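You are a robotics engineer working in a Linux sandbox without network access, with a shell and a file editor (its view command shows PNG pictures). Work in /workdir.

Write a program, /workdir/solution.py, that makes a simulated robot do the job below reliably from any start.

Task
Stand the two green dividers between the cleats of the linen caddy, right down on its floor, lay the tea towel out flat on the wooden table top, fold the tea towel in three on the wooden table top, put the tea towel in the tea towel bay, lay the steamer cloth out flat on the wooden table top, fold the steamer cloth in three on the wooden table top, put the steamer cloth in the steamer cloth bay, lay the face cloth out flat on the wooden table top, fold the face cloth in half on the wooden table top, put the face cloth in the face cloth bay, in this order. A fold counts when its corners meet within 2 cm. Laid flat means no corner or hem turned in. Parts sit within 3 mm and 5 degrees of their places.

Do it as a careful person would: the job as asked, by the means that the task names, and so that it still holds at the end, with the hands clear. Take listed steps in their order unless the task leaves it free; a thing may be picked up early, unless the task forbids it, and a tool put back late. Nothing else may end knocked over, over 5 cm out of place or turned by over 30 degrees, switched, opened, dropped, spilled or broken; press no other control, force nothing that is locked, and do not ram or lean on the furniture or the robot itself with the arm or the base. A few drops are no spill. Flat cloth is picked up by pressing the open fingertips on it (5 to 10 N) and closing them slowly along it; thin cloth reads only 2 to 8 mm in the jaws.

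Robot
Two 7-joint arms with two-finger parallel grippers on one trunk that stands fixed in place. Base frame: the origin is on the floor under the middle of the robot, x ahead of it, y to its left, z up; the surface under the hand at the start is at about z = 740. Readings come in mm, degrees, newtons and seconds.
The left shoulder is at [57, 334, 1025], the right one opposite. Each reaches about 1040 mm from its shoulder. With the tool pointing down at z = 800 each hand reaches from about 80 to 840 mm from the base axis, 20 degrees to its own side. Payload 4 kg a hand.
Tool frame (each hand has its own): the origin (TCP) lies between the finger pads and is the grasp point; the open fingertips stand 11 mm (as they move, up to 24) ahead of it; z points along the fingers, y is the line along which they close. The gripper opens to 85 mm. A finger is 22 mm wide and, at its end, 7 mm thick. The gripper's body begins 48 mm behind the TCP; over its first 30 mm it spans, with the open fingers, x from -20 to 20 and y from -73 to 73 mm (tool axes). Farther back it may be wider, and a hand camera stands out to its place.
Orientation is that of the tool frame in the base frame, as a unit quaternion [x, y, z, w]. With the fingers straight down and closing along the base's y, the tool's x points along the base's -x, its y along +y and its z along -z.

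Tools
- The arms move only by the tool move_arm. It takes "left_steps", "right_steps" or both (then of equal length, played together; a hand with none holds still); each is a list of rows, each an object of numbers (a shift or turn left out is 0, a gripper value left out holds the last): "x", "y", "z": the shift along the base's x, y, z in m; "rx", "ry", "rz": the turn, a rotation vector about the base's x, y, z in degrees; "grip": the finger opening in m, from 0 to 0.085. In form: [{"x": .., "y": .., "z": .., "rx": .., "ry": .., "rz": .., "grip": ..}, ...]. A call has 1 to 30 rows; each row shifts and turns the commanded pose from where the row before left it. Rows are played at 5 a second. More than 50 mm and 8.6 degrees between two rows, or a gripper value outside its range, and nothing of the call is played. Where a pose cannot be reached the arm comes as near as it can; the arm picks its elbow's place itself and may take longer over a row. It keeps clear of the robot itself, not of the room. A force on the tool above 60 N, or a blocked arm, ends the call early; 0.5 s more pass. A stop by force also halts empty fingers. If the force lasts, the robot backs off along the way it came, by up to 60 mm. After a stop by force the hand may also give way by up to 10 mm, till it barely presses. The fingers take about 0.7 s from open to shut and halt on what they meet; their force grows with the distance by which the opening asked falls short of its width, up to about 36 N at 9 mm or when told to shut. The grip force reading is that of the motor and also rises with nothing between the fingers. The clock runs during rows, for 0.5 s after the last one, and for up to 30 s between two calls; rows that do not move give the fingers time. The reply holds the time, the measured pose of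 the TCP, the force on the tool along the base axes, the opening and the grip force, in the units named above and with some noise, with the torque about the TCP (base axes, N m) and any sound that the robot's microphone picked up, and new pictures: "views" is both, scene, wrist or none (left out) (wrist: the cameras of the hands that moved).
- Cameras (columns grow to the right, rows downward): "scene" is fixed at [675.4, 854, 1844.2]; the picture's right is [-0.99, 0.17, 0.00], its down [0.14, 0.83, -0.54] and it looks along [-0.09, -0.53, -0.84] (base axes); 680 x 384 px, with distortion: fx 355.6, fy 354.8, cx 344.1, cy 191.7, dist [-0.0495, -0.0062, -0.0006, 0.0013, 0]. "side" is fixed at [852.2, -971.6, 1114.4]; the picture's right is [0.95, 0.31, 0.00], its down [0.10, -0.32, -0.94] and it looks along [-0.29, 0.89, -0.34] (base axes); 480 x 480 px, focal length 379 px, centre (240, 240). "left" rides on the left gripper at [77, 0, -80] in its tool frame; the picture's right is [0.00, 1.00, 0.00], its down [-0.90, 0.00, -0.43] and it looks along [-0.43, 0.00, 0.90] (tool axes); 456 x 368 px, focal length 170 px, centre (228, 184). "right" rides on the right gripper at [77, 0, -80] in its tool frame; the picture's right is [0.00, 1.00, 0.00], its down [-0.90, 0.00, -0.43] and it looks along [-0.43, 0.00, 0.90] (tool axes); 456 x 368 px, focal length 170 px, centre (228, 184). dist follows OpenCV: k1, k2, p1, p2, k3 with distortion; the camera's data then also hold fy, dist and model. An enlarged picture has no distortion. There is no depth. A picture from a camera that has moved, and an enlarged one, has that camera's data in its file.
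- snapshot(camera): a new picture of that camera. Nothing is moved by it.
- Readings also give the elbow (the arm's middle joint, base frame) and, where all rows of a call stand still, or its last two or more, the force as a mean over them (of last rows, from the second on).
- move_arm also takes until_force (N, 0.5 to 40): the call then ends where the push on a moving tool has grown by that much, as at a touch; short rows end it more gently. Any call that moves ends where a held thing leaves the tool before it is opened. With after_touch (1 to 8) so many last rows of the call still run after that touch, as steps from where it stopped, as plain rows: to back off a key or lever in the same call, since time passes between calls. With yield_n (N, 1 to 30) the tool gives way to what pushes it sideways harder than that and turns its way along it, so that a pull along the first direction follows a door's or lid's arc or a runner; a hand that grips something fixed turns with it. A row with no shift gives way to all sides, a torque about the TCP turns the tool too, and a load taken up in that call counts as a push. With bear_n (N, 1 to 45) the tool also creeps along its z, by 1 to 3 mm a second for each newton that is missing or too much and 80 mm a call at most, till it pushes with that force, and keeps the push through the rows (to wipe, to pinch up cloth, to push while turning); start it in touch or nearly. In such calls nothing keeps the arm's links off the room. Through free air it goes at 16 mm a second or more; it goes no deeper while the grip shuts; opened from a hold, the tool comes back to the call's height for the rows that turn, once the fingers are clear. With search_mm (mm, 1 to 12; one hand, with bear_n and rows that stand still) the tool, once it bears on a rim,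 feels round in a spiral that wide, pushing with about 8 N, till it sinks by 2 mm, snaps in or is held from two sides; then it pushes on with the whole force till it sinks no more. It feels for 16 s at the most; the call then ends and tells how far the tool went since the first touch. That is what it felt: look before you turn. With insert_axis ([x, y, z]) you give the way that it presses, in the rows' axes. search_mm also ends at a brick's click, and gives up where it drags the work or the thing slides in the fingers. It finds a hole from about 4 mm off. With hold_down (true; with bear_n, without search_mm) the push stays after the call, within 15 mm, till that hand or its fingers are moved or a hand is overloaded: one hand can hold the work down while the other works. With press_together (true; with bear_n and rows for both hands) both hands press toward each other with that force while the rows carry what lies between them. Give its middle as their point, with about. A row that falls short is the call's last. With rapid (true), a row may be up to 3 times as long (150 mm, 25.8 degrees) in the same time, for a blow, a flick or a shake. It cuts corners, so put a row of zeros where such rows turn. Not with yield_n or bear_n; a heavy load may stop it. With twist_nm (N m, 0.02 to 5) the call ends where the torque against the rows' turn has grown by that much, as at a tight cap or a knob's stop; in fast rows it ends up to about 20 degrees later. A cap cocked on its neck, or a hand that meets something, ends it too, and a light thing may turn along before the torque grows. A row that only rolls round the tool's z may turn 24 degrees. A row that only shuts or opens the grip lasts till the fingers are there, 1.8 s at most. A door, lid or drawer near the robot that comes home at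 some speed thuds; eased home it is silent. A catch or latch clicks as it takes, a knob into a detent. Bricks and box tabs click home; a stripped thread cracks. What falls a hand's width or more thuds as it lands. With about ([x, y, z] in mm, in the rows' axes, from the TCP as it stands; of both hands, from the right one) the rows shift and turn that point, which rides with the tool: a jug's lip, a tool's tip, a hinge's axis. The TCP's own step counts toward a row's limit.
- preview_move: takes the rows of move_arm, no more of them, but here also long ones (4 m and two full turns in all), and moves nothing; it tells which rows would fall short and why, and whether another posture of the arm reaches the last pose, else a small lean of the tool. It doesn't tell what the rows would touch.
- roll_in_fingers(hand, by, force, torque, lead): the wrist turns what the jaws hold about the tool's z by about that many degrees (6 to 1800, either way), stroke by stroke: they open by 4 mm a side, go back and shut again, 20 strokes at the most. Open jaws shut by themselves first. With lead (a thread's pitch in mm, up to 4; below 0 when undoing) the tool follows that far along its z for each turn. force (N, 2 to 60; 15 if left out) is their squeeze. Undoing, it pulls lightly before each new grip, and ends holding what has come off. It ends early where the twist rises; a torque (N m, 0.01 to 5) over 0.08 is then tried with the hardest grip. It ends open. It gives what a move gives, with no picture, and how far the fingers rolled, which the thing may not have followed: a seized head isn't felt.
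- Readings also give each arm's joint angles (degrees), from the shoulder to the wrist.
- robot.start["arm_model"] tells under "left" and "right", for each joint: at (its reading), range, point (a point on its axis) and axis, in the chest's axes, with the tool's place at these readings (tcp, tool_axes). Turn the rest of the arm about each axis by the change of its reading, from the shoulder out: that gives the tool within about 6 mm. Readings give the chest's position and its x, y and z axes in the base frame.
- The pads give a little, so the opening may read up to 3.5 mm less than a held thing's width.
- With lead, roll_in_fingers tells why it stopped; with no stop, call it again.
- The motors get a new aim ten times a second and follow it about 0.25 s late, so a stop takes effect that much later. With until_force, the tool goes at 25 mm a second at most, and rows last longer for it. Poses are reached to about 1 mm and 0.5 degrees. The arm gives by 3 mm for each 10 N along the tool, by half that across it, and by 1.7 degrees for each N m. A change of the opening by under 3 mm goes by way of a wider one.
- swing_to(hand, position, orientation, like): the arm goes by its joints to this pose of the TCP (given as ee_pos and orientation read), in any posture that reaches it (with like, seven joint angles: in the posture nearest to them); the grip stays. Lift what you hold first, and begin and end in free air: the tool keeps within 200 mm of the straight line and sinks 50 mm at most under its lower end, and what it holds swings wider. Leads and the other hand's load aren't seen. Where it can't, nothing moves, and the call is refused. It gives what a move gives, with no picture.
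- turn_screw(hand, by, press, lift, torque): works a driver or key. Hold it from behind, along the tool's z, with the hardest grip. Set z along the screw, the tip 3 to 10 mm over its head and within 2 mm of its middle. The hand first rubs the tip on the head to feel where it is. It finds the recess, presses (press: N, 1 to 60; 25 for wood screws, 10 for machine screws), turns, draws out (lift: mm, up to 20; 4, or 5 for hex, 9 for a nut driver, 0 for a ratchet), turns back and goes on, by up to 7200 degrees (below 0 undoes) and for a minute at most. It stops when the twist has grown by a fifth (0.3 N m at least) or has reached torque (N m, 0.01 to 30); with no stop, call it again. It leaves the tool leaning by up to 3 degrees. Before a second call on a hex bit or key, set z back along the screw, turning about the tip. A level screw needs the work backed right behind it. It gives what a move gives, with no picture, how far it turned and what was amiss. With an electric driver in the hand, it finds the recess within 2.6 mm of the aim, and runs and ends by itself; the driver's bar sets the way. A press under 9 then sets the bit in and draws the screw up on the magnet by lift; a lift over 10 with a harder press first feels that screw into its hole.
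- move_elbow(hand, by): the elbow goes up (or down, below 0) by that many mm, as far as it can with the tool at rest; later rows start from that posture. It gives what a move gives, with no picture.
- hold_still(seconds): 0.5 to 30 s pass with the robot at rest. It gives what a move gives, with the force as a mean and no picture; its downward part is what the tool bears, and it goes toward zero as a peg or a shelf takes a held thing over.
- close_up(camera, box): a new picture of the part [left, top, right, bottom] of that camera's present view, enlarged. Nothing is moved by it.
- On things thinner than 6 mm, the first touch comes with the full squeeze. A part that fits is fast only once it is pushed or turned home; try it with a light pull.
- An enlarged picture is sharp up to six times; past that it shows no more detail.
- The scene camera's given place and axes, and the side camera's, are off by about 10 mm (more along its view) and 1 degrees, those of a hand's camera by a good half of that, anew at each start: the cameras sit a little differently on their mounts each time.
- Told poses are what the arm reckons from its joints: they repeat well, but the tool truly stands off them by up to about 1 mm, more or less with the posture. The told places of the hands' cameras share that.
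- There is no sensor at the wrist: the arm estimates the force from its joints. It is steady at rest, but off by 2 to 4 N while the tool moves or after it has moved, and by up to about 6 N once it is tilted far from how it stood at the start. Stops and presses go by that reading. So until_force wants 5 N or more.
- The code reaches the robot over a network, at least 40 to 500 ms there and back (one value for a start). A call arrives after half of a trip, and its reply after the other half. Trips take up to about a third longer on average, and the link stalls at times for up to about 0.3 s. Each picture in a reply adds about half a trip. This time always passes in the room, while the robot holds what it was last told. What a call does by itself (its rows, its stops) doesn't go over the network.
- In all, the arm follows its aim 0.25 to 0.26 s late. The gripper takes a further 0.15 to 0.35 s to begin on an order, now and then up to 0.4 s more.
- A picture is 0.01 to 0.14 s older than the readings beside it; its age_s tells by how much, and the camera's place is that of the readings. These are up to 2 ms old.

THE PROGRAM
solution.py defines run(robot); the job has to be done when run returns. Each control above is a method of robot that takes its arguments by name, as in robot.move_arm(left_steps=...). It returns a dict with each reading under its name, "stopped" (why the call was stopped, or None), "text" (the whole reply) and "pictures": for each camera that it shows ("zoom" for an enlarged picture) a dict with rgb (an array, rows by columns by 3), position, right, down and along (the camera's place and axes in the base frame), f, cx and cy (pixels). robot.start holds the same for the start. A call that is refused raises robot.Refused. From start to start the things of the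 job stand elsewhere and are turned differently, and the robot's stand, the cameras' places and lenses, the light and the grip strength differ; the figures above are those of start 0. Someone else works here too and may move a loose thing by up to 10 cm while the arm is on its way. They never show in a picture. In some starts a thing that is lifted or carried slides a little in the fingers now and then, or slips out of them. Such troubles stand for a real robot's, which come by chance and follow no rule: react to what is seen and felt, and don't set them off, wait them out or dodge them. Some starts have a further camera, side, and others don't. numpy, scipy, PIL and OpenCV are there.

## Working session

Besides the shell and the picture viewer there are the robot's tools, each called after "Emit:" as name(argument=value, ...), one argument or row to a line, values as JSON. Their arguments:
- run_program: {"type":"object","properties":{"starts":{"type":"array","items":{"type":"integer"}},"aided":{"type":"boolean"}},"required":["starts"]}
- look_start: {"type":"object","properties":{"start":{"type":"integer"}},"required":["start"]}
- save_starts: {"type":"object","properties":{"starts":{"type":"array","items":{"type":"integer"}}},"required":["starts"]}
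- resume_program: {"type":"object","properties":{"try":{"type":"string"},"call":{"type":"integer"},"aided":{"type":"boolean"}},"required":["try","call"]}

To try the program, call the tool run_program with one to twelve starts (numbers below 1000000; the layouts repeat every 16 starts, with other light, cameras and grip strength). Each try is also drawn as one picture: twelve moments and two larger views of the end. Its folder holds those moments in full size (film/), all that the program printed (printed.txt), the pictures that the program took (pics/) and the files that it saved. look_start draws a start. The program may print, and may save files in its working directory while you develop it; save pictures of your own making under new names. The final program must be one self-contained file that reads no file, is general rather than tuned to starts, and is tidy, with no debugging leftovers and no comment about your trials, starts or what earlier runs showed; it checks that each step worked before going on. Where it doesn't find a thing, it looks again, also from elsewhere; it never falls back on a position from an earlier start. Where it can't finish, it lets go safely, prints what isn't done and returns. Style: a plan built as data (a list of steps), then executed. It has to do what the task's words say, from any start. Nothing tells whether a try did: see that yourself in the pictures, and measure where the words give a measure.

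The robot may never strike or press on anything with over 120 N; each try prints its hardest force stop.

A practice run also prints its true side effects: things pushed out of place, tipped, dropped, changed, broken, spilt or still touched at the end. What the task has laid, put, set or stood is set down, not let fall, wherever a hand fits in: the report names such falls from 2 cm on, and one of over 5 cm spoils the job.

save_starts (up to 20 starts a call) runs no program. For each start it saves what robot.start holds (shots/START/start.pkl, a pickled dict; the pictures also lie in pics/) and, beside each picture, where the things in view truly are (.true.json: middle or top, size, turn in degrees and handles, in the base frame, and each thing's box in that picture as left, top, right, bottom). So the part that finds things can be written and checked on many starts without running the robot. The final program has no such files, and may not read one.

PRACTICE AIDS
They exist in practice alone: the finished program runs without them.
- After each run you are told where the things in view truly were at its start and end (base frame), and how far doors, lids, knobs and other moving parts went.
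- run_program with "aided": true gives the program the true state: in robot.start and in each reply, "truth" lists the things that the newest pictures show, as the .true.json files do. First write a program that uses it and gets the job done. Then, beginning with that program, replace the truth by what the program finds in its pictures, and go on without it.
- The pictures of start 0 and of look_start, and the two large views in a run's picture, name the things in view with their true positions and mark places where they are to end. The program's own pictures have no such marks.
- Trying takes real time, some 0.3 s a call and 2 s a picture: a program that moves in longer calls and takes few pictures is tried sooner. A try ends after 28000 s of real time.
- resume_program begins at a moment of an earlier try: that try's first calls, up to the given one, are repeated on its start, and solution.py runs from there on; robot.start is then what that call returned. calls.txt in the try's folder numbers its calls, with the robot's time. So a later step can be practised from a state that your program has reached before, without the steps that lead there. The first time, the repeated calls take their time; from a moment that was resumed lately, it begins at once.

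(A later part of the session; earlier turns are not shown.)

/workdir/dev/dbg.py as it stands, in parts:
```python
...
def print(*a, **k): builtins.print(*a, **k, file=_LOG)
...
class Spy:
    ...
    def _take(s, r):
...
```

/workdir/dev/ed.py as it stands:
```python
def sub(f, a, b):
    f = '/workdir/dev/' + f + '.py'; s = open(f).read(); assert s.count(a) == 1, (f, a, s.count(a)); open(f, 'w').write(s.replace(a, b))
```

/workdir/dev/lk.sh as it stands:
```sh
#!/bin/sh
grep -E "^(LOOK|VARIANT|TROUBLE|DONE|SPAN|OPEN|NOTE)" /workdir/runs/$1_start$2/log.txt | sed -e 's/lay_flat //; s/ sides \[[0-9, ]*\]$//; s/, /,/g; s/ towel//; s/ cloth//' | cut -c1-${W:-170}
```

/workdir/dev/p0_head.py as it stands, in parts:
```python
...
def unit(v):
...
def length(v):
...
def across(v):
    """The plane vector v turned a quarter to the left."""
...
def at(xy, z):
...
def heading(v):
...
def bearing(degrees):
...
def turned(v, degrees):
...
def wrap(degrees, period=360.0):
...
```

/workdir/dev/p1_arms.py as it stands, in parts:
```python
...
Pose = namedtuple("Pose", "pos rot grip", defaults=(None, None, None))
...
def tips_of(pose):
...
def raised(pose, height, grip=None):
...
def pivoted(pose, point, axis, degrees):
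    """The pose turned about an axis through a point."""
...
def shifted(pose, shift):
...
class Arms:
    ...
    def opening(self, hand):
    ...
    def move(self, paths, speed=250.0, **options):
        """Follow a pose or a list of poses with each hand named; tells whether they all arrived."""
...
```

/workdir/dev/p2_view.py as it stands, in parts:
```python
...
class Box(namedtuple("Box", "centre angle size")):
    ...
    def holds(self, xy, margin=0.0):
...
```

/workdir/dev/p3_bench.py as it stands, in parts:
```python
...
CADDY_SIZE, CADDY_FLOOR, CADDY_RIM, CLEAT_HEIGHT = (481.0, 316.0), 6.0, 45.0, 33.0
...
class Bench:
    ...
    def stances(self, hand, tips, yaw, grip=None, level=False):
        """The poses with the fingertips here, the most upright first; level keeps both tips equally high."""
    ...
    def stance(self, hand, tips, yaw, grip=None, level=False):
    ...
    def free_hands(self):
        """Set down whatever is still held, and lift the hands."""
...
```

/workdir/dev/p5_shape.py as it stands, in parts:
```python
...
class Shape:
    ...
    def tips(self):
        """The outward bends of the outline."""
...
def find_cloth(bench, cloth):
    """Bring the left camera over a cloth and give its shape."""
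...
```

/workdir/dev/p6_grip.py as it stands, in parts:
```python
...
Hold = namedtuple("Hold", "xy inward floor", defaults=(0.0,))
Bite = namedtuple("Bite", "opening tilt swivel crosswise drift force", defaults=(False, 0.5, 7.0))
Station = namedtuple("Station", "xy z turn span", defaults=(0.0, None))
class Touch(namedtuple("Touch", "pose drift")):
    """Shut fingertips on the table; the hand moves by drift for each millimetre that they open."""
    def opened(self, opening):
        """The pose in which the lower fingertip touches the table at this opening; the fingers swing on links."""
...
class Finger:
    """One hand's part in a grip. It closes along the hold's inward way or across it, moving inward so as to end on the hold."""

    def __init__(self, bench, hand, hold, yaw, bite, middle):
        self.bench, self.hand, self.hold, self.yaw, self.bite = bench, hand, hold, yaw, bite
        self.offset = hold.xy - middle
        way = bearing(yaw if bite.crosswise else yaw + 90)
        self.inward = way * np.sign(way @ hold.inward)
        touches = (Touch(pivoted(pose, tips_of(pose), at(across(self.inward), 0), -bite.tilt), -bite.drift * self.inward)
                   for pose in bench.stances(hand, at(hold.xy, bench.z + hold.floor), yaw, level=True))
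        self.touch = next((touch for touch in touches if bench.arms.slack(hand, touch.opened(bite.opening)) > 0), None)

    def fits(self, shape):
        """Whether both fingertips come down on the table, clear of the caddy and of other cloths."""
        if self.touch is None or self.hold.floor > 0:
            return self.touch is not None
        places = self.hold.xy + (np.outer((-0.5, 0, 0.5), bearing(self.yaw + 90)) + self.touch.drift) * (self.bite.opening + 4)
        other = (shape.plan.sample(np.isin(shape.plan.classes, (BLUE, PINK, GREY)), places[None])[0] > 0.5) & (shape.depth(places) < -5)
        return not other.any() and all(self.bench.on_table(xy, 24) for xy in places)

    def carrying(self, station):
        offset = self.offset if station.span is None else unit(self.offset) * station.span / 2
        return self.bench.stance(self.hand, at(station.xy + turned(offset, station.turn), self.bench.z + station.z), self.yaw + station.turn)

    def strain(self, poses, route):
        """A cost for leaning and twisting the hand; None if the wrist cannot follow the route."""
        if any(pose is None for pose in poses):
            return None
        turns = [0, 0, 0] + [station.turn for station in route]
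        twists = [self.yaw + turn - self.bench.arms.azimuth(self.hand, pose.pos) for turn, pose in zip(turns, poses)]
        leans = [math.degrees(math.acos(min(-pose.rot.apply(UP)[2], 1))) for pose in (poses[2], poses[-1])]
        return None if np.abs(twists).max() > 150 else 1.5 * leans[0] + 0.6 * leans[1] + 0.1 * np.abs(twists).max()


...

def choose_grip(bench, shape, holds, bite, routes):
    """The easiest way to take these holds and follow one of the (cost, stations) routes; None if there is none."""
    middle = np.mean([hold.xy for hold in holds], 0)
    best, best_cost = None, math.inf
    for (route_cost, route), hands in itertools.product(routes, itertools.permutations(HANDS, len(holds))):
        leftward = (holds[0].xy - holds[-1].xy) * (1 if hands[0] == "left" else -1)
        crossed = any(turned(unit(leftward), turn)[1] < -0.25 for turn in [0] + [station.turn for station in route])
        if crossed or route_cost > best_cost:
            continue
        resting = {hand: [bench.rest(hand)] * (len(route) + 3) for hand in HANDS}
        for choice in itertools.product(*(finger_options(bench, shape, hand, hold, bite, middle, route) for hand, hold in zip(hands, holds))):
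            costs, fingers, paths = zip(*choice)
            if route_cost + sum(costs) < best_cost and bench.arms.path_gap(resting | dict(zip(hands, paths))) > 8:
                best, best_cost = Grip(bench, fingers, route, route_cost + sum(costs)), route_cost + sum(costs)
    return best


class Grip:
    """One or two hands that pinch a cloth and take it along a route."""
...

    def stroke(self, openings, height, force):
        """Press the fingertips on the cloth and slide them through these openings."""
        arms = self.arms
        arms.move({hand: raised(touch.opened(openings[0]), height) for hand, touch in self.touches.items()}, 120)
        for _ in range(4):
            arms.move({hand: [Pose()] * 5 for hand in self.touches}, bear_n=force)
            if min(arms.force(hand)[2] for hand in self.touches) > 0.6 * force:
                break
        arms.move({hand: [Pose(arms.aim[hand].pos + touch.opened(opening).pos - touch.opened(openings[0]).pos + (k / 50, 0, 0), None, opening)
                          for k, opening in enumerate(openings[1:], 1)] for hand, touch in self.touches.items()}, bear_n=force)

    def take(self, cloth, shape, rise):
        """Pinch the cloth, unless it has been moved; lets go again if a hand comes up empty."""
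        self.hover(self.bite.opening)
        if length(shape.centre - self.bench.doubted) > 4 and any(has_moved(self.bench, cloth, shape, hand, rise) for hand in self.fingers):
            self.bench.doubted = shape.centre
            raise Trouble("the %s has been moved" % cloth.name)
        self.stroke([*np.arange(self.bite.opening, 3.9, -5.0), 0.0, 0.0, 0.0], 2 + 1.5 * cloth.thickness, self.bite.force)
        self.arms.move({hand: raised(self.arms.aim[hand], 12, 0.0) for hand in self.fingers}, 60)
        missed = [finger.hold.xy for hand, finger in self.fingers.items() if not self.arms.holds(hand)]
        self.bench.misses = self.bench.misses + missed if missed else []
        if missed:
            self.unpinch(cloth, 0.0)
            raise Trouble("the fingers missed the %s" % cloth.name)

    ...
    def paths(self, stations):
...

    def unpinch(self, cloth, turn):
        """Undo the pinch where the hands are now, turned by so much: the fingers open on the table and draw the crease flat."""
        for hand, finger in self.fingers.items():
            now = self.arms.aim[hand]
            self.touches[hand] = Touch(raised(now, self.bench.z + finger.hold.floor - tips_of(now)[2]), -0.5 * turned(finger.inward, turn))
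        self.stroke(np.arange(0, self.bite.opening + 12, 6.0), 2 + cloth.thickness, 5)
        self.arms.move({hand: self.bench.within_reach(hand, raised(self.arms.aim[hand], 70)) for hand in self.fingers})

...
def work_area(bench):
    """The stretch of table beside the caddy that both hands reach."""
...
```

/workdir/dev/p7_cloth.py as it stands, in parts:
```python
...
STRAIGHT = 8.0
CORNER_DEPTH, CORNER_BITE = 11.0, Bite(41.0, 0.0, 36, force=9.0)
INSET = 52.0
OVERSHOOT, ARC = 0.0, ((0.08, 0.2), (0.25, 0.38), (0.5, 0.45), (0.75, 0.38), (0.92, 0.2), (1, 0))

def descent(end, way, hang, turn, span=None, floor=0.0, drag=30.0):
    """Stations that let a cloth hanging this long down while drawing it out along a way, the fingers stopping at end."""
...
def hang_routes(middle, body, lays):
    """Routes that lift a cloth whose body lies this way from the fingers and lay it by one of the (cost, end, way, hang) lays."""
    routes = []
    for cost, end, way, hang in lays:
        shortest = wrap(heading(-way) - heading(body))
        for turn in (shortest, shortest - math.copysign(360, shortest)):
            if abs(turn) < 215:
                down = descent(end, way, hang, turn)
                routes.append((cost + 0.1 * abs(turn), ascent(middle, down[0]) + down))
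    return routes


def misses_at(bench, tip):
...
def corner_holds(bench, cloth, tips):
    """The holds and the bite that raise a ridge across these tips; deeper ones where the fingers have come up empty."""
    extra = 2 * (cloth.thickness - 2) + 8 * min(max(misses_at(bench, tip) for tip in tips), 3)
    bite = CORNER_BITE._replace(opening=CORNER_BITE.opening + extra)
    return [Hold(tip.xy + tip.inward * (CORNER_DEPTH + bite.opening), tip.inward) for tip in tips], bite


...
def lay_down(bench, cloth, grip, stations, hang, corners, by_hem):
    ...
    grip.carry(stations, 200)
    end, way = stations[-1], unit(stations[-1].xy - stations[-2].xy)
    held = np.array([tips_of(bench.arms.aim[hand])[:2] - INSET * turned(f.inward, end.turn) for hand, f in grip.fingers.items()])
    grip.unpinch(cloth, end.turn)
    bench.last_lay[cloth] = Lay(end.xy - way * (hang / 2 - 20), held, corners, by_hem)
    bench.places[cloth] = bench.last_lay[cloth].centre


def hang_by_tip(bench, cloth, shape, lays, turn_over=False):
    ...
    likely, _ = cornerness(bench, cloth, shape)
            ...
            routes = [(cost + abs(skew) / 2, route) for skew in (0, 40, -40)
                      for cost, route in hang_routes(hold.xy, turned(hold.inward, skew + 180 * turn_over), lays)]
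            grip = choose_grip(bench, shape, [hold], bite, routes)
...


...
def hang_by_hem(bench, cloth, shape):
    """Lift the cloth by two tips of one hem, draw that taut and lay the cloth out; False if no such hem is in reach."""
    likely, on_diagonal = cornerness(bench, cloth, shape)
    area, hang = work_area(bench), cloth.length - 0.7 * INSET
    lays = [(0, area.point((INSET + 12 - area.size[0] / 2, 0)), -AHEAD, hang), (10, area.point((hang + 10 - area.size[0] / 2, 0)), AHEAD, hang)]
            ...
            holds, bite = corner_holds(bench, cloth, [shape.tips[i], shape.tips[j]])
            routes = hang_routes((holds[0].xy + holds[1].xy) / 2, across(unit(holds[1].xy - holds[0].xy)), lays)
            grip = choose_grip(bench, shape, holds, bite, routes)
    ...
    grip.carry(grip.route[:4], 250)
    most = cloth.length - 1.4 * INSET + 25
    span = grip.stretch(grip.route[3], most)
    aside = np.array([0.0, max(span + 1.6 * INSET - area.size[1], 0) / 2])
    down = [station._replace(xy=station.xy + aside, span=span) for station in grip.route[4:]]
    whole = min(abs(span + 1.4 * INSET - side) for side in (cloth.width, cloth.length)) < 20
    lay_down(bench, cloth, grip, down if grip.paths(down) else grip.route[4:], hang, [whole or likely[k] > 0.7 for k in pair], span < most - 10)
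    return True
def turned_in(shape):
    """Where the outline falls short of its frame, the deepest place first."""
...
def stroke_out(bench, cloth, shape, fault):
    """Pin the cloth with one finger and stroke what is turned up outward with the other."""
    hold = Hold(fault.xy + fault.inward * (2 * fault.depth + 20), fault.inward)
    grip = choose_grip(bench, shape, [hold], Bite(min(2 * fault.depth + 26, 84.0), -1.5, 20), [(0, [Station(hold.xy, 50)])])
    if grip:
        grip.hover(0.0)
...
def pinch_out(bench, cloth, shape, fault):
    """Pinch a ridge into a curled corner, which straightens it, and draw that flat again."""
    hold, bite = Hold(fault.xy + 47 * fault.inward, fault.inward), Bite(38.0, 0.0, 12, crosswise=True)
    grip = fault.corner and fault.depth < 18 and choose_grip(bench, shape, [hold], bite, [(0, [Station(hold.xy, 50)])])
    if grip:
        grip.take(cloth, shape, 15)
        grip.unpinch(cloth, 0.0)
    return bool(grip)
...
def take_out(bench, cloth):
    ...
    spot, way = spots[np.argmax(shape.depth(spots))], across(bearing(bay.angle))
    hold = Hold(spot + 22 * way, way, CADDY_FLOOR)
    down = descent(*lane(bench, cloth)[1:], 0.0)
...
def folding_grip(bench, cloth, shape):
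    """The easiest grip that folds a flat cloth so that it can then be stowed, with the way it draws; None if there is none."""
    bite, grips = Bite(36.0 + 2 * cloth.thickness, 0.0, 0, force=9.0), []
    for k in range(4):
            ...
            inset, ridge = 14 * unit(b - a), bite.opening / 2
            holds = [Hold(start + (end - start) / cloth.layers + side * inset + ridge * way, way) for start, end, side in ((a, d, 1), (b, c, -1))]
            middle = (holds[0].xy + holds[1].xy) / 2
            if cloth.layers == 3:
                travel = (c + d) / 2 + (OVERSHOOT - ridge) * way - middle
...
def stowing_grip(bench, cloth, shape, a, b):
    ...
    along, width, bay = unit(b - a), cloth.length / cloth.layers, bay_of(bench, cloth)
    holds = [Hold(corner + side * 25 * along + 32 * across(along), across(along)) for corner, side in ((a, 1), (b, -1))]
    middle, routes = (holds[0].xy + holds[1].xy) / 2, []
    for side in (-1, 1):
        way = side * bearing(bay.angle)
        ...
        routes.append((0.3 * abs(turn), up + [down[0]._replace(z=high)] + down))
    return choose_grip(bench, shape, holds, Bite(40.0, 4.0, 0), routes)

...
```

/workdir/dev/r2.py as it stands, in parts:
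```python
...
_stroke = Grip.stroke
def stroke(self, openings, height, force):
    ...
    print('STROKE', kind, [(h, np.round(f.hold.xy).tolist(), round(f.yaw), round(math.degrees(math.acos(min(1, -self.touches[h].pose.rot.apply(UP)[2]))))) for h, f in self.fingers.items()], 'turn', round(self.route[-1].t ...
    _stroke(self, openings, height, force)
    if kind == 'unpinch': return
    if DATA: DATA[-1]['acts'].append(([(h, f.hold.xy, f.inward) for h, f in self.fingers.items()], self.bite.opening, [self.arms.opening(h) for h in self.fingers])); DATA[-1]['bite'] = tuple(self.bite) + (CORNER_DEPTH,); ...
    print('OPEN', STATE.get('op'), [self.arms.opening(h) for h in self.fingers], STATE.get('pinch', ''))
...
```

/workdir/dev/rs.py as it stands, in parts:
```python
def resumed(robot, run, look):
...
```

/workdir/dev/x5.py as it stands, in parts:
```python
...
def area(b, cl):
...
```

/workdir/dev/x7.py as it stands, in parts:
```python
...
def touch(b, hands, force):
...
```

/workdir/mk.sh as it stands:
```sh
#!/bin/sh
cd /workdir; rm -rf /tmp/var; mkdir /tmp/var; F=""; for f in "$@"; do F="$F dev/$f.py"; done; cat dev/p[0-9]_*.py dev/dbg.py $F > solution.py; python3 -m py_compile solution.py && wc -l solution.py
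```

View /tmp/m.png

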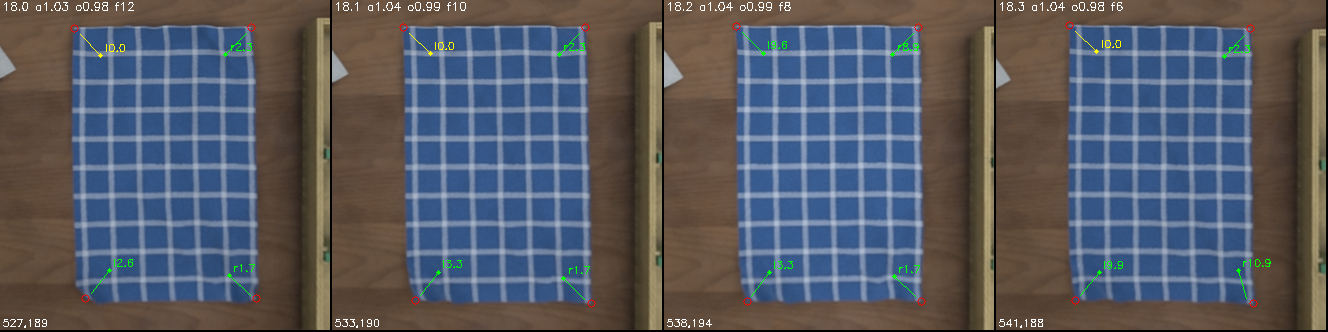

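```bash
cd /workdir && cp dev/p6_grip.py /tmp/p6_v2.py && cp dev/p7_cloth.py /tmp/p7_v2.py && python3 - <<'E'
exec(open('/workdir/dev/ed.py').read())
f = 'p6_grip'
sub(f, '''Bite = namedtuple("Bite", "opening tilt swivel crosswise drift force", defaults=(False, 0.5, 7.0))''',
 '''Bite = namedtuple("Bite", "opening tilt swivel crosswise force", defaults=(False, 9.0))''')
sub(f, '''    """One hand's part in a grip. It closes along the hold's inward way or across it, moving inward so as to end on the hold."""

    def __init__(self, bench, hand, hold, yaw, bite, middle):
        self.bench, self.hand, self.hold, self.yaw, self.bite = bench, hand, hold, yaw, bite
        self.offset = hold.xy - middle
        way = bearing(yaw if bite.crosswise else yaw + 90)
        self.inward = way * np.sign(way @ hold.inward)
        touches = (Touch(pivoted(pose, tips_of(pose), at(across(self.inward), 0), -bite.tilt), -bite.drift * self.inward)
                   for pose in bench.stances(hand, at(hold.xy, bench.z + hold.floor), yaw, level=True))
''', '''    """One hand's part in a grip. The outer fingertip comes down on the hold and gathers the cloth toward the inner one."""

    def __init__(self, bench, hand, hold, yaw, bite, middle):
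        self.bench, self.hand, self.hold, self.yaw, self.bite = bench, hand, hold, yaw, bite
        way = bearing(yaw if bite.crosswise else yaw + 90)
        self.inward = way * np.sign(way @ hold.inward)
        self.place = hold.xy + bite.opening * self.inward
        self.offset = self.place - middle
        touches = (Touch(pivoted(pose, tips_of(pose), at(across(self.inward), 0), -bite.tilt), -0.5 * self.inward)
                   for pose in bench.stances(hand, at(self.place, bench.z + hold.floor), yaw, level=True))
''')
sub(f, "places = self.hold.xy + (np.outer", "places = self.place + (np.outer")
sub(f, '''def choose_grip(bench, shape, holds, bite, routes):
    """The easiest way to take these holds and follow one of the (cost, stations) routes; None if there is none."""
    middle = np.mean([hold.xy for hold in holds], 0)
''', '''def middle_of(holds, bite):
    """The point between the hands once they have shut on these holds."""
    return np.mean([hold.xy + bite.opening * hold.inward for hold in holds], 0)


def choose_grip(bench, shape, holds, bite, routes=None):
    """The easiest way to take these holds and follow one of the (cost, stations) routes; None if there is none."""
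    middle = middle_of(holds, bite)
    routes = routes or [(0, [Station(middle, 50)])]
''')
sub(f, '''        self.arms.move({hand: raised(self.arms.aim[hand], 12, 0.0) for hand in self.fingers}, 60)
''', '''        for _ in range(2):
            slack = [hand for hand in self.fingers if self.arms.holds(hand) and self.arms.state[hand + "_finger_force"] < 20]
            if slack:
                self.arms.move({hand: [Pose(grip=max(self.arms.opening(hand) + 1.5, 3.5)), Pose(grip=0.0)] for hand in slack})
        self.arms.move({hand: raised(self.arms.aim[hand], 12) for hand in self.fingers}, 60)
''')
f = 'p7_cloth'
sub(f, '''CORNER_DEPTH, CORNER_BITE = 11.0, Bite(41.0, 0.0, 36, force=9.0)
INSET = 52.0
''', '''CORNER_DEPTH, CORNER_BITE, SQUARING = 15.0, Bite(40.0, 0.0, 24), 35.0
INSET = 53.0
''')
sub(f, '''    extra = 2 * (cloth.thickness - 2) + 8 * min(max(misses_at(bench, tip) for tip in tips), 3)
    bite = CORNER_BITE._replace(opening=CORNER_BITE.opening + extra)
    return [Hold(tip.xy + tip.inward * (CORNER_DEPTH + bite.opening), tip.inward) for tip in tips], bite
''', '''    misses = min(max(misses_at(bench, tip) for tip in tips), 3)
    bite = CORNER_BITE._replace(opening=CORNER_BITE.opening + 2 * (cloth.thickness - 2) + 6 * misses)
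    square = heading(across(tips[-1].xy - tips[0].xy))
    turns = [np.clip(wrap(square - heading(tip.inward)), -SQUARING, SQUARING) * (len(tips) - 1) for tip in tips]
    return [Hold(tip.xy + tip.inward * (CORNER_DEPTH + 3 * misses), turned(tip.inward, turn)) for tip, turn in zip(tips, turns)], bite
''')
sub(f, "hang_routes(hold.xy, turned(hold.inward, skew", "hang_routes(middle_of([hold], bite), turned(hold.inward, skew")
sub(f, "routes = hang_routes((holds[0].xy + holds[1].xy) / 2, across(", "routes = hang_routes(middle_of(holds, bite), across(")
sub(f, "work_area(bench), cloth.length - 0.7 * INSET", "work_area(bench), cloth.length - INSET")
sub(f, "most = cloth.length - 1.4 * INSET + 25", "most = cloth.length - 15")
sub(f, "max(span + 1.6 * INSET - area.size[1], 0)", "max(span + 50 - area.size[1], 0)")
sub(f, "abs(span + 1.4 * INSET - side)", "abs(span + 40 - side)")
sub(f, "for side in (cloth.width, cloth.length)) < 20", "for side in (cloth.width, cloth.length)) < 22")
sub(f, "span < most - 10)", "span < most - 7)")
sub(f, '''    hold = Hold(fault.xy + fault.inward * (2 * fault.depth + 20), fault.inward)
    grip = choose_grip(bench, shape, [hold], Bite(min(2 * fault.depth + 26, 84.0), -1.5, 20), [(0, [Station(hold.xy, 50)])])
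''', '''    grip = choose_grip(bench, shape, [Hold(fault.xy - 6 * fault.inward, fault.inward)], Bite(min(2 * fault.depth + 26, 84.0), -1.5, 20))
''')
sub(f, '''    hold, bite = Hold(fault.xy + 47 * fault.inward, fault.inward), Bite(38.0, 0.0, 12, crosswise=True)
    grip = fault.corner and fault.depth < 18 and choose_grip(bench, shape, [hold], bite, [(0, [Station(hold.xy, 50)])])
''', '''    hold, bite = Hold(fault.xy + 9 * fault.inward, fault.inward), Bite(38.0, 0.0, 12, crosswise=True, force=7.0)
    grip = fault.corner and fault.depth < 18 and choose_grip(bench, shape, [hold], bite)
''')
sub(f, "hold = Hold(spot + 22 * way, way, CADDY_FLOOR)", "hold = Hold(spot - 22 * way, way, CADDY_FLOOR)")
sub(f, "Bite(36.0 + 2 * cloth.thickness, 0.0, 0, force=9.0), []", "Bite(36.0 + 2 * cloth.thickness, 0.0, 0), []")
sub(f, "+ side * inset + ridge * way, way)", "+ side * inset - ridge * way, way)")
sub(f, "            middle = (holds[0].xy + holds[1].xy) / 2\n            if cloth.layers", "            middle = middle_of(holds, bite)\n            if cloth.layers")
sub(f, '''    holds = [Hold(corner + side * 25 * along + 32 * across(along), across(along)) for corner, side in ((a, 1), (b, -1))]
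    middle, routes = (holds[0].xy + holds[1].xy) / 2, []
''', '''    holds = [Hold(corner + side * 25 * along - 8 * across(along), across(along)) for corner, side in ((a, 1), (b, -1))]
    bite = STOW_BITE
    middle, routes = middle_of(holds, bite), []
''')
sub(f, "return choose_grip(bench, shape, holds, Bite(40.0, 4.0, 0), routes)", "return choose_grip(bench, shape, holds, bite, routes)")
sub(f, "INSET = 53.0\n", "INSET = 53.0\nSTOW_BITE = Bite(44.0, 4.0, 0, force=7.0)\n")
sub('r2', "[(h, f.hold.xy, f.inward) for h, f", "[(h, f.place, f.inward) for h, f")
sub('r2', "def stroke(self, openings", "_take = Grip.take\ndef take(self, *a):\n    _take(self, *a); print('NOTE grip', [(self.arms.opening(h), round(self.arms.state[h + '_finger_force'])) for h in self.fingers])\nGrip.take = take\ndef stroke(self, openings")
E
cat > dev/x9.py <<'E'
@guarded
def run(robot):
    b, cloth = resumed(robot, '018/18', 5)
    for k in range(5):
        s = find_cloth(b, cloth)
        try:
            if not hang_by_hem(b, cloth, s): break
        except Trouble as e: print('TROUBLE', e); b.free_hands()
    find_cloth(b, cloth)
E
./mk.sh r2 rs x9; python3 /tmp/d2.py 2>&1 | tail -5 | cut -c1-200
```

```text
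1616 solution.py
5 steamer cloth [ 256. -395.] [8, True, '1.6', 'fold way [-1.  0.] 0.4', 'stow 0.1'] gap 15 slack -5
5 face cloth [ 256. -395.] [8, True, '1.6', 'fold way [-1.  0.] 0.3', 'stow 0.1'] gap 18 slack 1
10 tea towel [ 206. -445.] [8, True, '1.5', 'fold way [-1.  0.] 0.2', 'stow 0.1'] gap 15 slack -7
10 steamer cloth [ 206. -445.] [8, True, '1.6', 'fold way [-1.  0.] 0.4', 'stow 0.1'] gap 15 slack -3
10 face cloth [ 206. -445.] [8, True, '1.7', 'fold way [-1.  0.] 0.4', 'stow 0.1'] gap 18 slack -6
```

Emit:
resume_program(
  try="018_start18",
  call=143,
  aided=true,
)

```text
start 18: the program ran to its end; ended at 443 s after 94 calls; force stops 0; side effects: none; picture: runs/028_start18/film.png
truly, at the start (base frame, mm): caddy divider middle [420.0, 173.0, 761.0], turned 34.0 degrees; caddy divider middle [408.0, 49.0, 761.0], turned 4.0 degrees; tea towel middle [320.0, 447.0, 756.0], its own corners [[240.0, 563.0, 764.0], [222.0, 504.0, 741.0], [462.0, 391.0, 741.0], [444.0, 418.0, 741.0]], 27% lying open; wooden table top top [551.0, 250.0, 740.0], turned -90.0 degrees; tea towel bay top [334.0, -160.0, 746.0], turned -90.0 degrees; steamer cloth middle [622.0, 489.0, 755.0], its own corners [[607.0, 542.0, 741.0], [587.0, 440.0, 748.0], [626.0, 411.0, 748.0], [686.0, 595.0, 741.0]], 32% lying open; steamer cloth bay top [488.0, -160.0, 746.0], turned -90.0 degrees; face cloth middle [654.0, 217.0, 760.0], its own corners [[580.0, 281.0, 743.0], [602.0, 180.0, 743.0], [777.0, 137.0, 743.0], [698.0, 306.0, 744.0]], 34% lying open; face cloth bay top [638.0, -160.0, 746.0], turned -90.0 degrees; linen caddy middle [484.0, -160.0, 762.0], turned -90.0 degrees
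truly, at the end (base frame, mm): caddy divider middle [546.0, -161.0, 767.0], turned 90.0 degrees; caddy divider middle [416.0, -160.0, 767.0], turned 90.0 degrees; tea towel middle [597.0, 169.0, 744.0], its own corners [[675.0, 359.0, 741.0], [580.0, 164.0, 741.0], [488.0, -1.0, 741.0], [414.0, 195.0, 748.0]], 70% lying open; wooden table top top [551.0, 250.0, 740.0], turned -90.0 degrees; tea towel bay top [327.0, -160.0, 746.0], turned -90.0 degrees; steamer cloth middle [627.0, 488.0, 754.0], its own corners [[607.0, 542.0, 741.0], [588.0, 440.0, 748.0], [661.0, 399.0, 741.0], [686.0, 596.0, 741.0]], 34% lying open; steamer cloth bay top [481.0, -160.0, 746.0], turned -90.0 degrees; face cloth middle [460.0, 742.0, 752.0], its own corners [[595.0, 700.0, 743.0], [421.0, 791.0, 743.0], [308.0, 766.0, 743.0], [451.0, 652.0, 744.0]], 42% lying open; face cloth bay top [631.0, -160.0, 746.0], turned -90.0 degrees; linen caddy middle [477.0, -160.0, 762.0], turned -90.0 degrees; orange t-shirt middle [355.0, -544.0, 777.0], its own corners (two of the hem, then the upper outer ends) [[285.0, -546.0, 747.0], [346.0, -547.0, 746.0], [385.0, -641.0, 746.0], [298.0, -466.0, 751.0]], the middle of its top edge [440.0, -543.0, 748.0], 19% lying open; washing basket middle [453.0, -555.0, 777.0], turned -90.0 degrees; orange t-shirt middle [557.0, -563.0, 778.0], its own corners (two of the hem, then the upper outer ends) [[541.0, -606.0, 746.0], [544.0, -540.0, 746.0], [540.0, -473.0, 746.0], [596.0, -621.0, 746.0]], the middle of its top edge [561.0, -526.0, 793.0], 18% lying open
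```

```bash
cd /workdir && dev/lk.sh 028 18 | cut -c1-100; S=330 H=230 python3 dev/looks.py 3 028/18
```

```text
LOOK 0  tea area 1.03 sides [387. 255. 384. 254.] fault 13 [[718,316,744],[719,69,741],[341,63,742],
OPEN hang_by_hem [2.3,2.6] 
NOTE grip [(2.0,38),(2.3,38)]
SPAN 213 228
LOOK 1  tea area 1.03 sides [375. 258. 386. 256.] fault 13 [[712,323,741],[708,71,741],[345,47,743],
OPEN hang_by_hem [2.6,2.6] 
NOTE grip [(2.6,38),(2.3,38)]
SPAN 199 214
LOOK 2  tea area 0.99 sides [352. 261. 389. 254.] fault 16 [[712,311,741],[656,79,741],[360,18,743],
OPEN hang_by_hem [2.6,2.3] 
NOTE grip [(2.3,38),(2.3,38)]
SPAN 223 238
LOOK 3  tea area 0.96 sides [338. 262. 389. 257.] fault 30 [[716,329,741],[652,120,741],[401,2,742],
OPEN hang_by_hem [2.6,2.6] 
NOTE grip [(2.3,38),(2.3,37)]
SPAN 224 253
LOOK 4  tea area 0.84 sides [241. 298. 389. 250.] fault 14 [[732,336,741],[627,123,741],[444,-1,743]
OPEN hang_by_hem [2.6,2.6] 
NOTE grip [(2.6,38),(2.3,37)]
SPAN 243 270
LOOK 5  tea area 0.74 sides [217. 312. 355. 214.] fault 22 [[675,359,741],[580,164,741],[488,-1,741]
```

View /tmp/m.png

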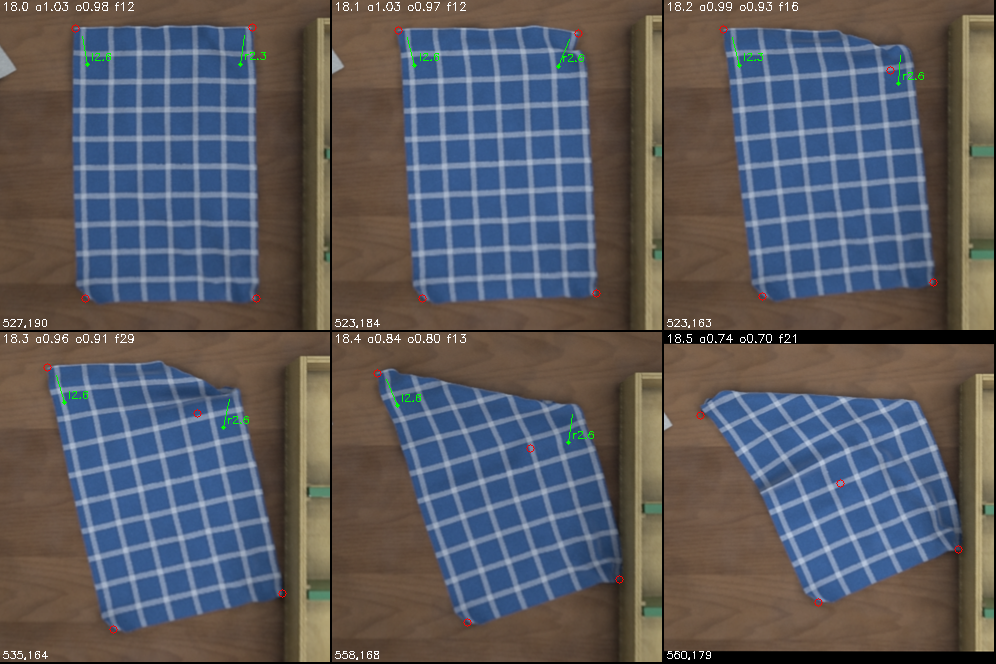

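```bash
cd /workdir && grep "STROKE unpinch" runs/028_start18/log.txt | cut -c1-140; python3 - <<'E'
exec(open('/workdir/dev/ed.py').read())
f = 'p6_grip'
sub(f, '''        return self.bench.stance(self.hand, at(station.xy + turned(offset, station.turn), self.bench.z + station.z), self.yaw + station.turn)
''', '''        place = (self.hand, at(station.xy + turned(offset, station.turn), self.bench.z + station.z), self.yaw + station.turn)
        return station.z < 10 and self.bench.stance(*place, level=True) or self.bench.stance(*place)
''')
sub(f, '''        return None if np.abs(twists).max() > 150 else 1.5 * leans[0] + 0.6 * leans[1] + 0.1 * np.abs(twists).max()
''', '''        slope = abs(poses[-1].rot.apply([0, 1, 0])[2])
        return None if np.abs(twists).max() > 150 else 1.5 * leans[0] + 0.6 * leans[1] + 300 * slope + 0.1 * np.abs(twists).max()
''')
E
cat > dev/x9.py <<'E'
_hc = hem_candidates
def hem_candidates(shape, cloth, likely, on_diagonal):
    c = _hc(shape, cloth, likely, on_diagonal)
    if LAST: c = [x for x in c if min(length(shape.tips[k].xy - h) for k in x[1:] for h in LAST[-1].held) > 100]
    return c
LAST = []
@guarded
def run(robot):
    b, cloth = resumed(robot, '018/18', 5)
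    for k in range(6):
        s = find_cloth(b, cloth)
        try:
            if not hang_by_hem(b, cloth, s): break
            LAST.append(b.last_lay[cloth])
        except Trouble as e: print('TROUBLE', e); b.free_hands()
    find_cloth(b, cloth)
E
./mk.sh r2 rs x9
```

```text
STROKE unpinch [('right', [708.0, 79.0], 82, 8), ('left', [707.0, 305.0], 99, 0)] turn 0 end [672. 193.] cost 48
STROKE unpinch [('right', [699.0, 85.0], 67, 8), ('left', [702.0, 310.0], 105, 1)] turn 1 end [672. 193.] cost 42
STROKE unpinch [('right', [677.0, 64.0], 85, 4), ('left', [702.0, 299.0], -76, 1)] turn 6 end [672. 193.] cost 32
STROKE unpinch [('right', [672.0, 75.0], 77, 4), ('left', [706.0, 317.0], -75, 0)] turn 8 end [672. 193.] cost 32
STROKE unpinch [('right', [674.0, 64.0], 81, 3), ('left', [723.0, 323.0], -68, 0)] turn 11 end [672. 193.] cost 32
1625 solution.py
```

Emit:
resume_program(
  try="018_start18",
  call=143,
  aided=true,
)

```text
start 18: the program ran to its end; ended at 472 s after 110 calls; force stops 0; side effects: none; picture: runs/029_start18/film.png
truly, at the start (base frame, mm): caddy divider middle [420.0, 173.0, 761.0], turned 34.0 degrees; caddy divider middle [408.0, 49.0, 761.0], turned 4.0 degrees; tea towel middle [320.0, 447.0, 756.0], its own corners [[240.0, 563.0, 764.0], [222.0, 504.0, 741.0], [462.0, 391.0, 741.0], [444.0, 418.0, 741.0]], 27% lying open; wooden table top top [551.0, 250.0, 740.0], turned -90.0 degrees; tea towel bay top [334.0, -160.0, 746.0], turned -90.0 degrees; steamer cloth middle [622.0, 489.0, 755.0], its own corners [[607.0, 542.0, 741.0], [587.0, 440.0, 748.0], [626.0, 411.0, 748.0], [686.0, 595.0, 741.0]], 32% lying open; steamer cloth bay top [488.0, -160.0, 746.0], turned -90.0 degrees; face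 cloth middle [654.0, 217.0, 760.0], its own corners [[580.0, 281.0, 743.0], [602.0, 180.0, 743.0], [777.0, 137.0, 743.0], [698.0, 306.0, 744.0]], 34% lying open; face cloth bay top [638.0, -160.0, 746.0], turned -90.0 degrees; linen caddy middle [484.0, -160.0, 762.0], turned -90.0 degrees
truly, at the end (base frame, mm): caddy divider middle [546.0, -161.0, 767.0], turned 90.0 degrees; caddy divider middle [416.0, -160.0, 767.0], turned 90.0 degrees; tea towel middle [551.0, 199.0, 743.0], its own corners [[729.0, 333.0, 741.0], [720.0, 105.0, 741.0], [413.0, 70.0, 742.0], [359.0, 317.0, 749.0]], 92% lying open; wooden table top top [551.0, 250.0, 740.0], turned -90.0 degrees; tea towel bay top [327.0, -160.0, 746.0], turned -90.0 degrees; steamer cloth middle [627.0, 488.0, 754.0], its own corners [[607.0, 542.0, 741.0], [588.0, 440.0, 748.0], [661.0, 399.0, 741.0], [686.0, 596.0, 741.0]], 34% lying open; steamer cloth bay top [481.0, -160.0, 746.0], turned -90.0 degrees; face cloth middle [460.0, 742.0, 752.0], its own corners [[595.0, 700.0, 743.0], [421.0, 791.0, 743.0], [308.0, 766.0, 743.0], [451.0, 652.0, 744.0]], 42% lying open; face cloth bay top [631.0, -160.0, 746.0], turned -90.0 degrees; linen caddy middle [477.0, -160.0, 762.0], turned -90.0 degrees; orange t-shirt middle [355.0, -544.0, 777.0], its own corners (two of the hem, then the upper outer ends) [[285.0, -546.0, 747.0], [346.0, -547.0, 746.0], [385.0, -641.0, 746.0], [298.0, -466.0, 751.0]], the middle of its top edge [440.0, -543.0, 748.0], 19% lying open; washing basket middle [453.0, -555.0, 777.0], turned -90.0 degrees; orange t-shirt middle [557.0, -563.0, 778.0], its own corners (two of the hem, then the upper outer ends) [[541.0, -606.0, 746.0], [544.0, -540.0, 746.0], [540.0, -473.0, 746.0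], [596.0, -621.0, 746.0]], the middle of its top edge [561.0, -526.0, 793.0], 18% lying open
```

```bash
cd /workdir && dev/lk.sh 029 18 | grep -v OPEN | cut -c1-70;  grep "STROKE unpinch" runs/029_start18/log.txt | cut -c1-140; S=330 H=230 python3 dev/looks.py 3 029/18:1-6
```

```text
LOOK 0  tea area 1.03 sides [387. 255. 384. 254.] fault 13 [[718,316,7
NOTE grip [(2.0,38),(2.3,38)]
SPAN 212 225
LOOK 1  tea area 1.03 sides [379. 258. 384. 256.] fault 25 [[709,321,7
NOTE grip [(7.6,26),(2.3,38)]
SPAN 213 217
LOOK 2  tea area 0.98 sides [358. 258. 368. 258.] fault 20 [[717,361,7
NOTE grip [(2.6,29),(2.3,38)]
SPAN 187 193
LOOK 3  tea area 1.02 sides [377. 252. 383. 260.] fault 16 [[711,301,7
NOTE grip [(2.3,38),(2.3,38)]
SPAN 218 228
LOOK 4  tea area 0.99 sides [353. 256. 383. 258.] fault 17 [[732,342,7
NOTE grip [(2.3,38),(2.3,38)]
SPAN 197 215
LOOK 5  tea area 0.99 sides [381. 255. 349. 259.] fault 24 [[668,308,7
NOTE grip [(2.3,37),(2.3,25)]
SPAN 219 228
LOOK 6  tea area 0.98 sides [356. 256. 371. 258.] fault 19 [[729,333,7
STROKE unpinch [('right', [708.0, 80.0], 81, 8), ('left', [707.0, 306.0], 99, 0)] turn 0 end [672. 193.] cost 48
STROKE unpinch [('left', [343.0, 275.0], 87, 1), ('right', [353.0, 54.0], 100, 0)] turn -3 end [400. 193.] cost 17
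STROKE unpinch [('right', [727.0, 140.0], 73, 8), ('left', [706.0, 349.0], 108, 0)] turn -6 end [672. 193.] cost 82
STROKE unpinch [('left', [344.0, 267.0], 87, 1), ('right', [357.0, 37.0], 103, 1)] turn -3 end [400. 193.] cost 17
STROKE unpinch [('right', [714.0, 103.0], 60, 8), ('left', [721.0, 330.0], 101, 0)] turn 2 end [672. 193.] cost 47
STROKE unpinch [('left', [343.0, 251.0], 91, 1), ('right', [367.0, 22.0], 106, 1)] turn -6 end [400. 193.] cost 18
```

View /tmp/m.png

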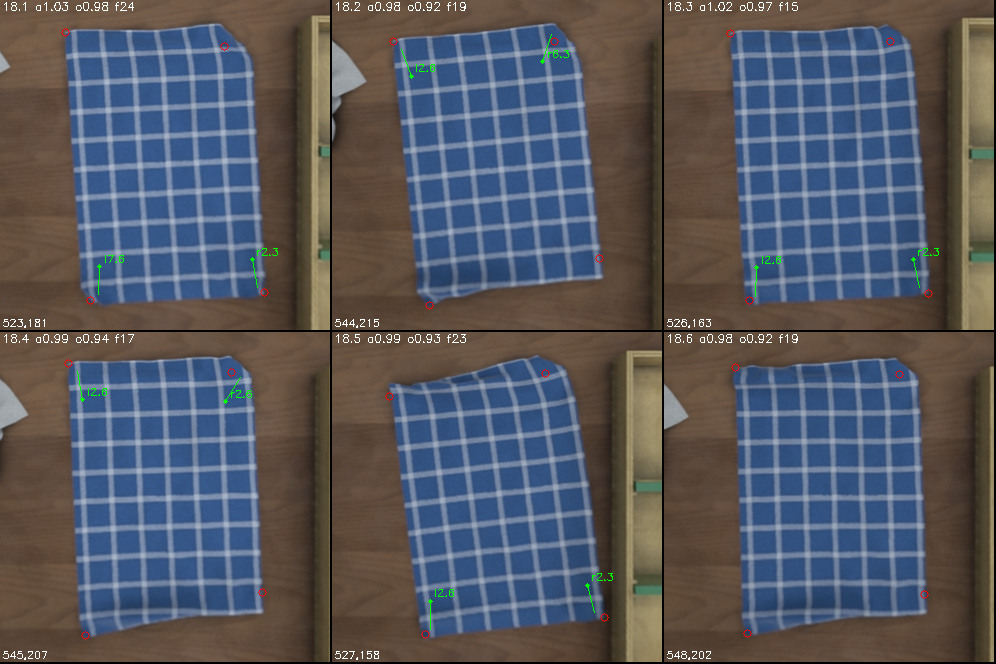

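```bash
cd /workdir && python3 - <<'E'
exec(open('/workdir/dev/ed.py').read())
f = 'p6_grip'
sub(f, '''    def stroke(self, openings, height, force):
        """Press the fingertips on the cloth and slide them through these openings."""
''', '''    def stroke(self, openings, height, force, drag=(0.0, 0.0)):
        """Press the fingertips on the cloth, slide them through these openings, then drag the cloth by so much."""
''')
sub(f, '''        arms.move({hand: [Pose(arms.aim[hand].pos + touch.opened(opening).pos - touch.opened(openings[0]).pos + (k / 50, 0, 0), None, opening)
                          for k, opening in enumerate(openings[1:], 1)] for hand, touch in self.touches.items()}, bear_n=force)
''', '''        paths = {hand: [Pose(arms.aim[hand].pos + touch.opened(opening).pos - touch.opened(openings[0]).pos + (k / 50, 0, 0), None, opening)
                        for k, opening in enumerate(openings[1:], 1)] for hand, touch in self.touches.items()}
        arms.move({hand: path + [shifted(path[-1], at(drag, 0))] for hand, path in paths.items()}, 50, bear_n=force)
''')
sub(f, "0.0, 0.0, 0.0], 2 + 1.5", "0.0, 0.0], 2 + 1.5")
sub(f, '''    def unpinch(self, cloth, turn):''', '''    def unpinch(self, cloth, turn=0.0, drag=(0.0, 0.0)):''')
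sub(f, "self.stroke(np.arange(0, self.bite.opening + 12, 6.0), 2 + cloth.thickness, 5)", "self.stroke(np.arange(0, self.bite.opening + 12, 6.0), 2 + cloth.thickness, 6, drag)")
sub(f, "self.unpinch(cloth, 0.0)", "self.unpinch(cloth)")
f = 'p7_cloth'
sub(f, "grip.unpinch(cloth, 0.0)", "grip.unpinch(cloth)")
sub(f, '''                down = descent(end, way, hang, turn)
''', '''                down = descent(end, way, hang, turn)[:-1] + [Station(end, 28, turn), Station(end - SWEEP * way, 8, turn)]
''')
sub(f, '''    end, way = stations[-1], unit(stations[-1].xy - stations[-2].xy)
''', '''    end, way = stations[-1], unit(stations[-1].xy - stations[0].xy)
''')
sub(f, "- INSET * turned(f.inward, end.turn) for", "- INSET * turned(f.inward, end.turn) + (SWEEP + 8) * way for")
sub(f, "    grip.unpinch(cloth, end.turn)\n", "    grip.unpinch(cloth, end.turn, (SWEEP + 8) * way)\n")
sub(f, "INSET = 53.0\n", "INSET, SWEEP = 53.0, 16.0\n")
sub('r2', "def stroke(self, openings, height, force):", "def stroke(self, openings, height, force, *more):")
sub('r2', "_stroke(self, openings, height, force)", "_stroke(self, openings, height, force, *more)")
E
./mk.sh r2 rs x9
```

```text
1626 solution.py
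```

Emit:
resume_program(
  try="018_start18",
  call=143,
  aided=true,
)

```text
start 18: the program ran to its end; ended at 475 s after 111 calls; force stops 0; side effects: none; picture: runs/030_start18/film.png
truly, at the start (base frame, mm): caddy divider middle [420.0, 173.0, 761.0], turned 34.0 degrees; caddy divider middle [408.0, 49.0, 761.0], turned 4.0 degrees; tea towel middle [320.0, 447.0, 756.0], its own corners [[240.0, 563.0, 764.0], [222.0, 504.0, 741.0], [462.0, 391.0, 741.0], [444.0, 418.0, 741.0]], 27% lying open; wooden table top top [551.0, 250.0, 740.0], turned -90.0 degrees; tea towel bay top [334.0, -160.0, 746.0], turned -90.0 degrees; steamer cloth middle [622.0, 489.0, 755.0], its own corners [[607.0, 542.0, 741.0], [587.0, 440.0, 748.0], [626.0, 411.0, 748.0], [686.0, 595.0, 741.0]], 32% lying open; steamer cloth bay top [488.0, -160.0, 746.0], turned -90.0 degrees; face cloth middle [654.0, 217.0, 760.0], its own corners [[580.0, 281.0, 743.0], [602.0, 180.0, 743.0], [777.0, 137.0, 743.0], [698.0, 306.0, 744.0]], 34% lying open; face cloth bay top [638.0, -160.0, 746.0], turned -90.0 degrees; linen caddy middle [484.0, -160.0, 762.0], turned -90.0 degrees
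truly, at the end (base frame, mm): caddy divider middle [546.0, -161.0, 767.0], turned 90.0 degrees; caddy divider middle [416.0, -160.0, 767.0], turned 90.0 degrees; tea towel middle [517.0, 218.0, 742.0], its own corners [[690.0, 368.0, 741.0], [715.0, 119.0, 751.0], [359.0, 68.0, 741.0], [347.0, 296.0, 741.0]], 96% lying open; wooden table top top [551.0, 250.0, 740.0], turned -90.0 degrees; tea towel bay top [327.0, -160.0, 746.0], turned -90.0 degrees; steamer cloth middle [627.0, 488.0, 754.0], its own corners [[607.0, 542.0, 741.0], [588.0, 440.0, 748.0], [661.0, 399.0, 741.0], [686.0, 596.0, 741.0]], 34% lying open; steamer cloth bay top [481.0, -160.0, 746.0], turned -90.0 degrees; face cloth middle [460.0, 742.0, 752.0], its own corners [[595.0, 700.0, 743.0], [421.0, 791.0, 743.0], [308.0, 766.0, 743.0], [451.0, 652.0, 744.0]], 42% lying open; face cloth bay top [631.0, -160.0, 746.0], turned -90.0 degrees; linen caddy middle [477.0, -160.0, 762.0], turned -90.0 degrees; orange t-shirt middle [355.0, -544.0, 777.0], its own corners (two of the hem, then the upper outer ends) [[285.0, -546.0, 747.0], [346.0, -547.0, 746.0], [385.0, -641.0, 746.0], [298.0, -466.0, 751.0]], the middle of its top edge [440.0, -543.0, 748.0], 19% lying open; washing basket middle [453.0, -555.0, 777.0], turned -90.0 degrees; orange t-shirt middle [557.0, -563.0, 778.0], its own corners (two of the hem, then the upper outer ends) [[541.0, -606.0, 746.0], [544.0, -540.0, 746.0], [540.0, -473.0, 746.0], [596.0, -621.0, 746.0]], the middle of its top edge [561.0, -526.0, 793.0], 18% lying open
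```

```bash
cd /workdir && dev/lk.sh 030 18 | grep -v OPEN | cut -c1-70; S=330 H=230 python3 dev/looks.py 3 030/18:1-6
```

```text
LOOK 0  tea area 1.03 sides [387. 255. 384. 254.] fault 13 [[718,316,7
NOTE grip [(1.7,27),(2.0,38)]
SPAN 214 227
LOOK 1  tea area 0.99 sides [352. 260. 384. 258.] fault 19 [[712,320,7
NOTE grip [(2.0,38),(2.3,38)]
SPAN 196 201
LOOK 2  tea area 0.99 sides [372. 259. 360. 254.] fault 5 [[697,372,74
NOTE grip [(2.3,38),(2.3,38)]
SPAN 214 224
LOOK 3  tea area 0.97 sides [342. 261. 377. 257.] fault 14 [[715,311,7
NOTE grip [(2.6,22),(2.3,38)]
SPAN 221 223
LOOK 4  tea area 1.02 sides [373. 256. 380. 258.] fault 21 [[704,358,7
NOTE grip [(2.3,38),(2.3,38)]
SPAN 210 215
LOOK 5  tea area 1.02 sides [378. 257. 378. 258.] fault 20 [[710,309,7
NOTE grip [(2.0,38),(2.3,38)]
SPAN 204 205
LOOK 6  tea area 1.01 sides [366. 256. 379. 259.] fault 20 [[690,368,7
```

View /tmp/m.png

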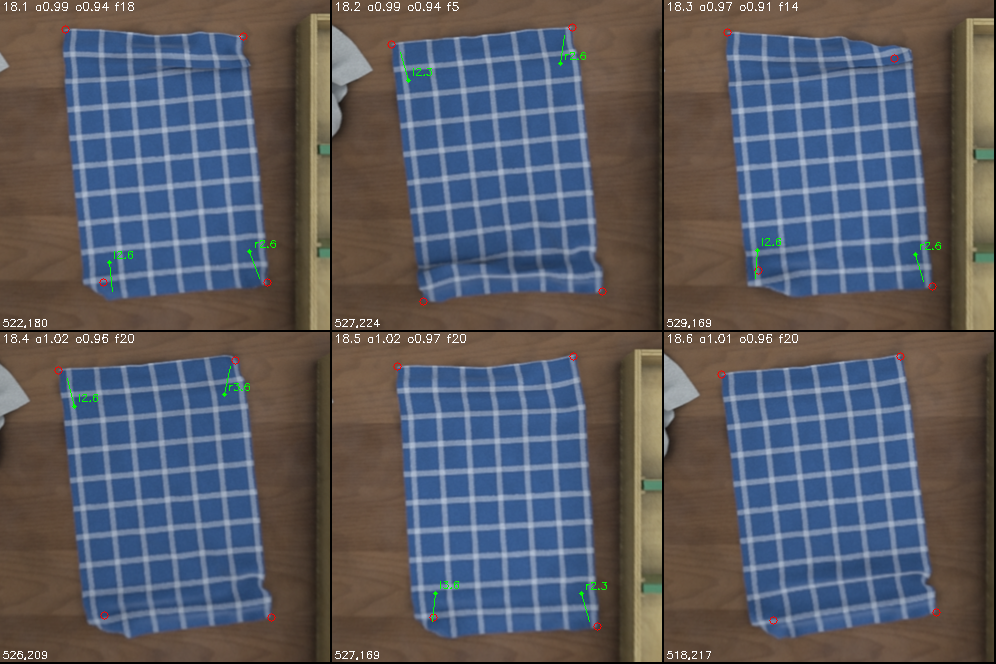

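```bash
cd /workdir && python3 - <<'E'
exec(open('/workdir/dev/ed.py').read())
f = 'p7_cloth'
sub(f, "INSET, SWEEP = 53.0, 16.0\n", "INSET, SWEEP = 53.0, 3.0\n")
sub(f, "descent(end, way, hang, turn)[:-1] + [Station(end, 28, turn)", "descent(end, way, hang, turn, drag=45.0)[:-1] + [Station(end, 24, turn)")
sub('x9', "    for k in range(6):\n", "    s = find_cloth(b, cloth); pinch_out(b, cloth, s, turned_in(s)[0])\n    for k in range(6):\n")
E
./mk.sh r2 rs x9
```

```text
1627 solution.py
```

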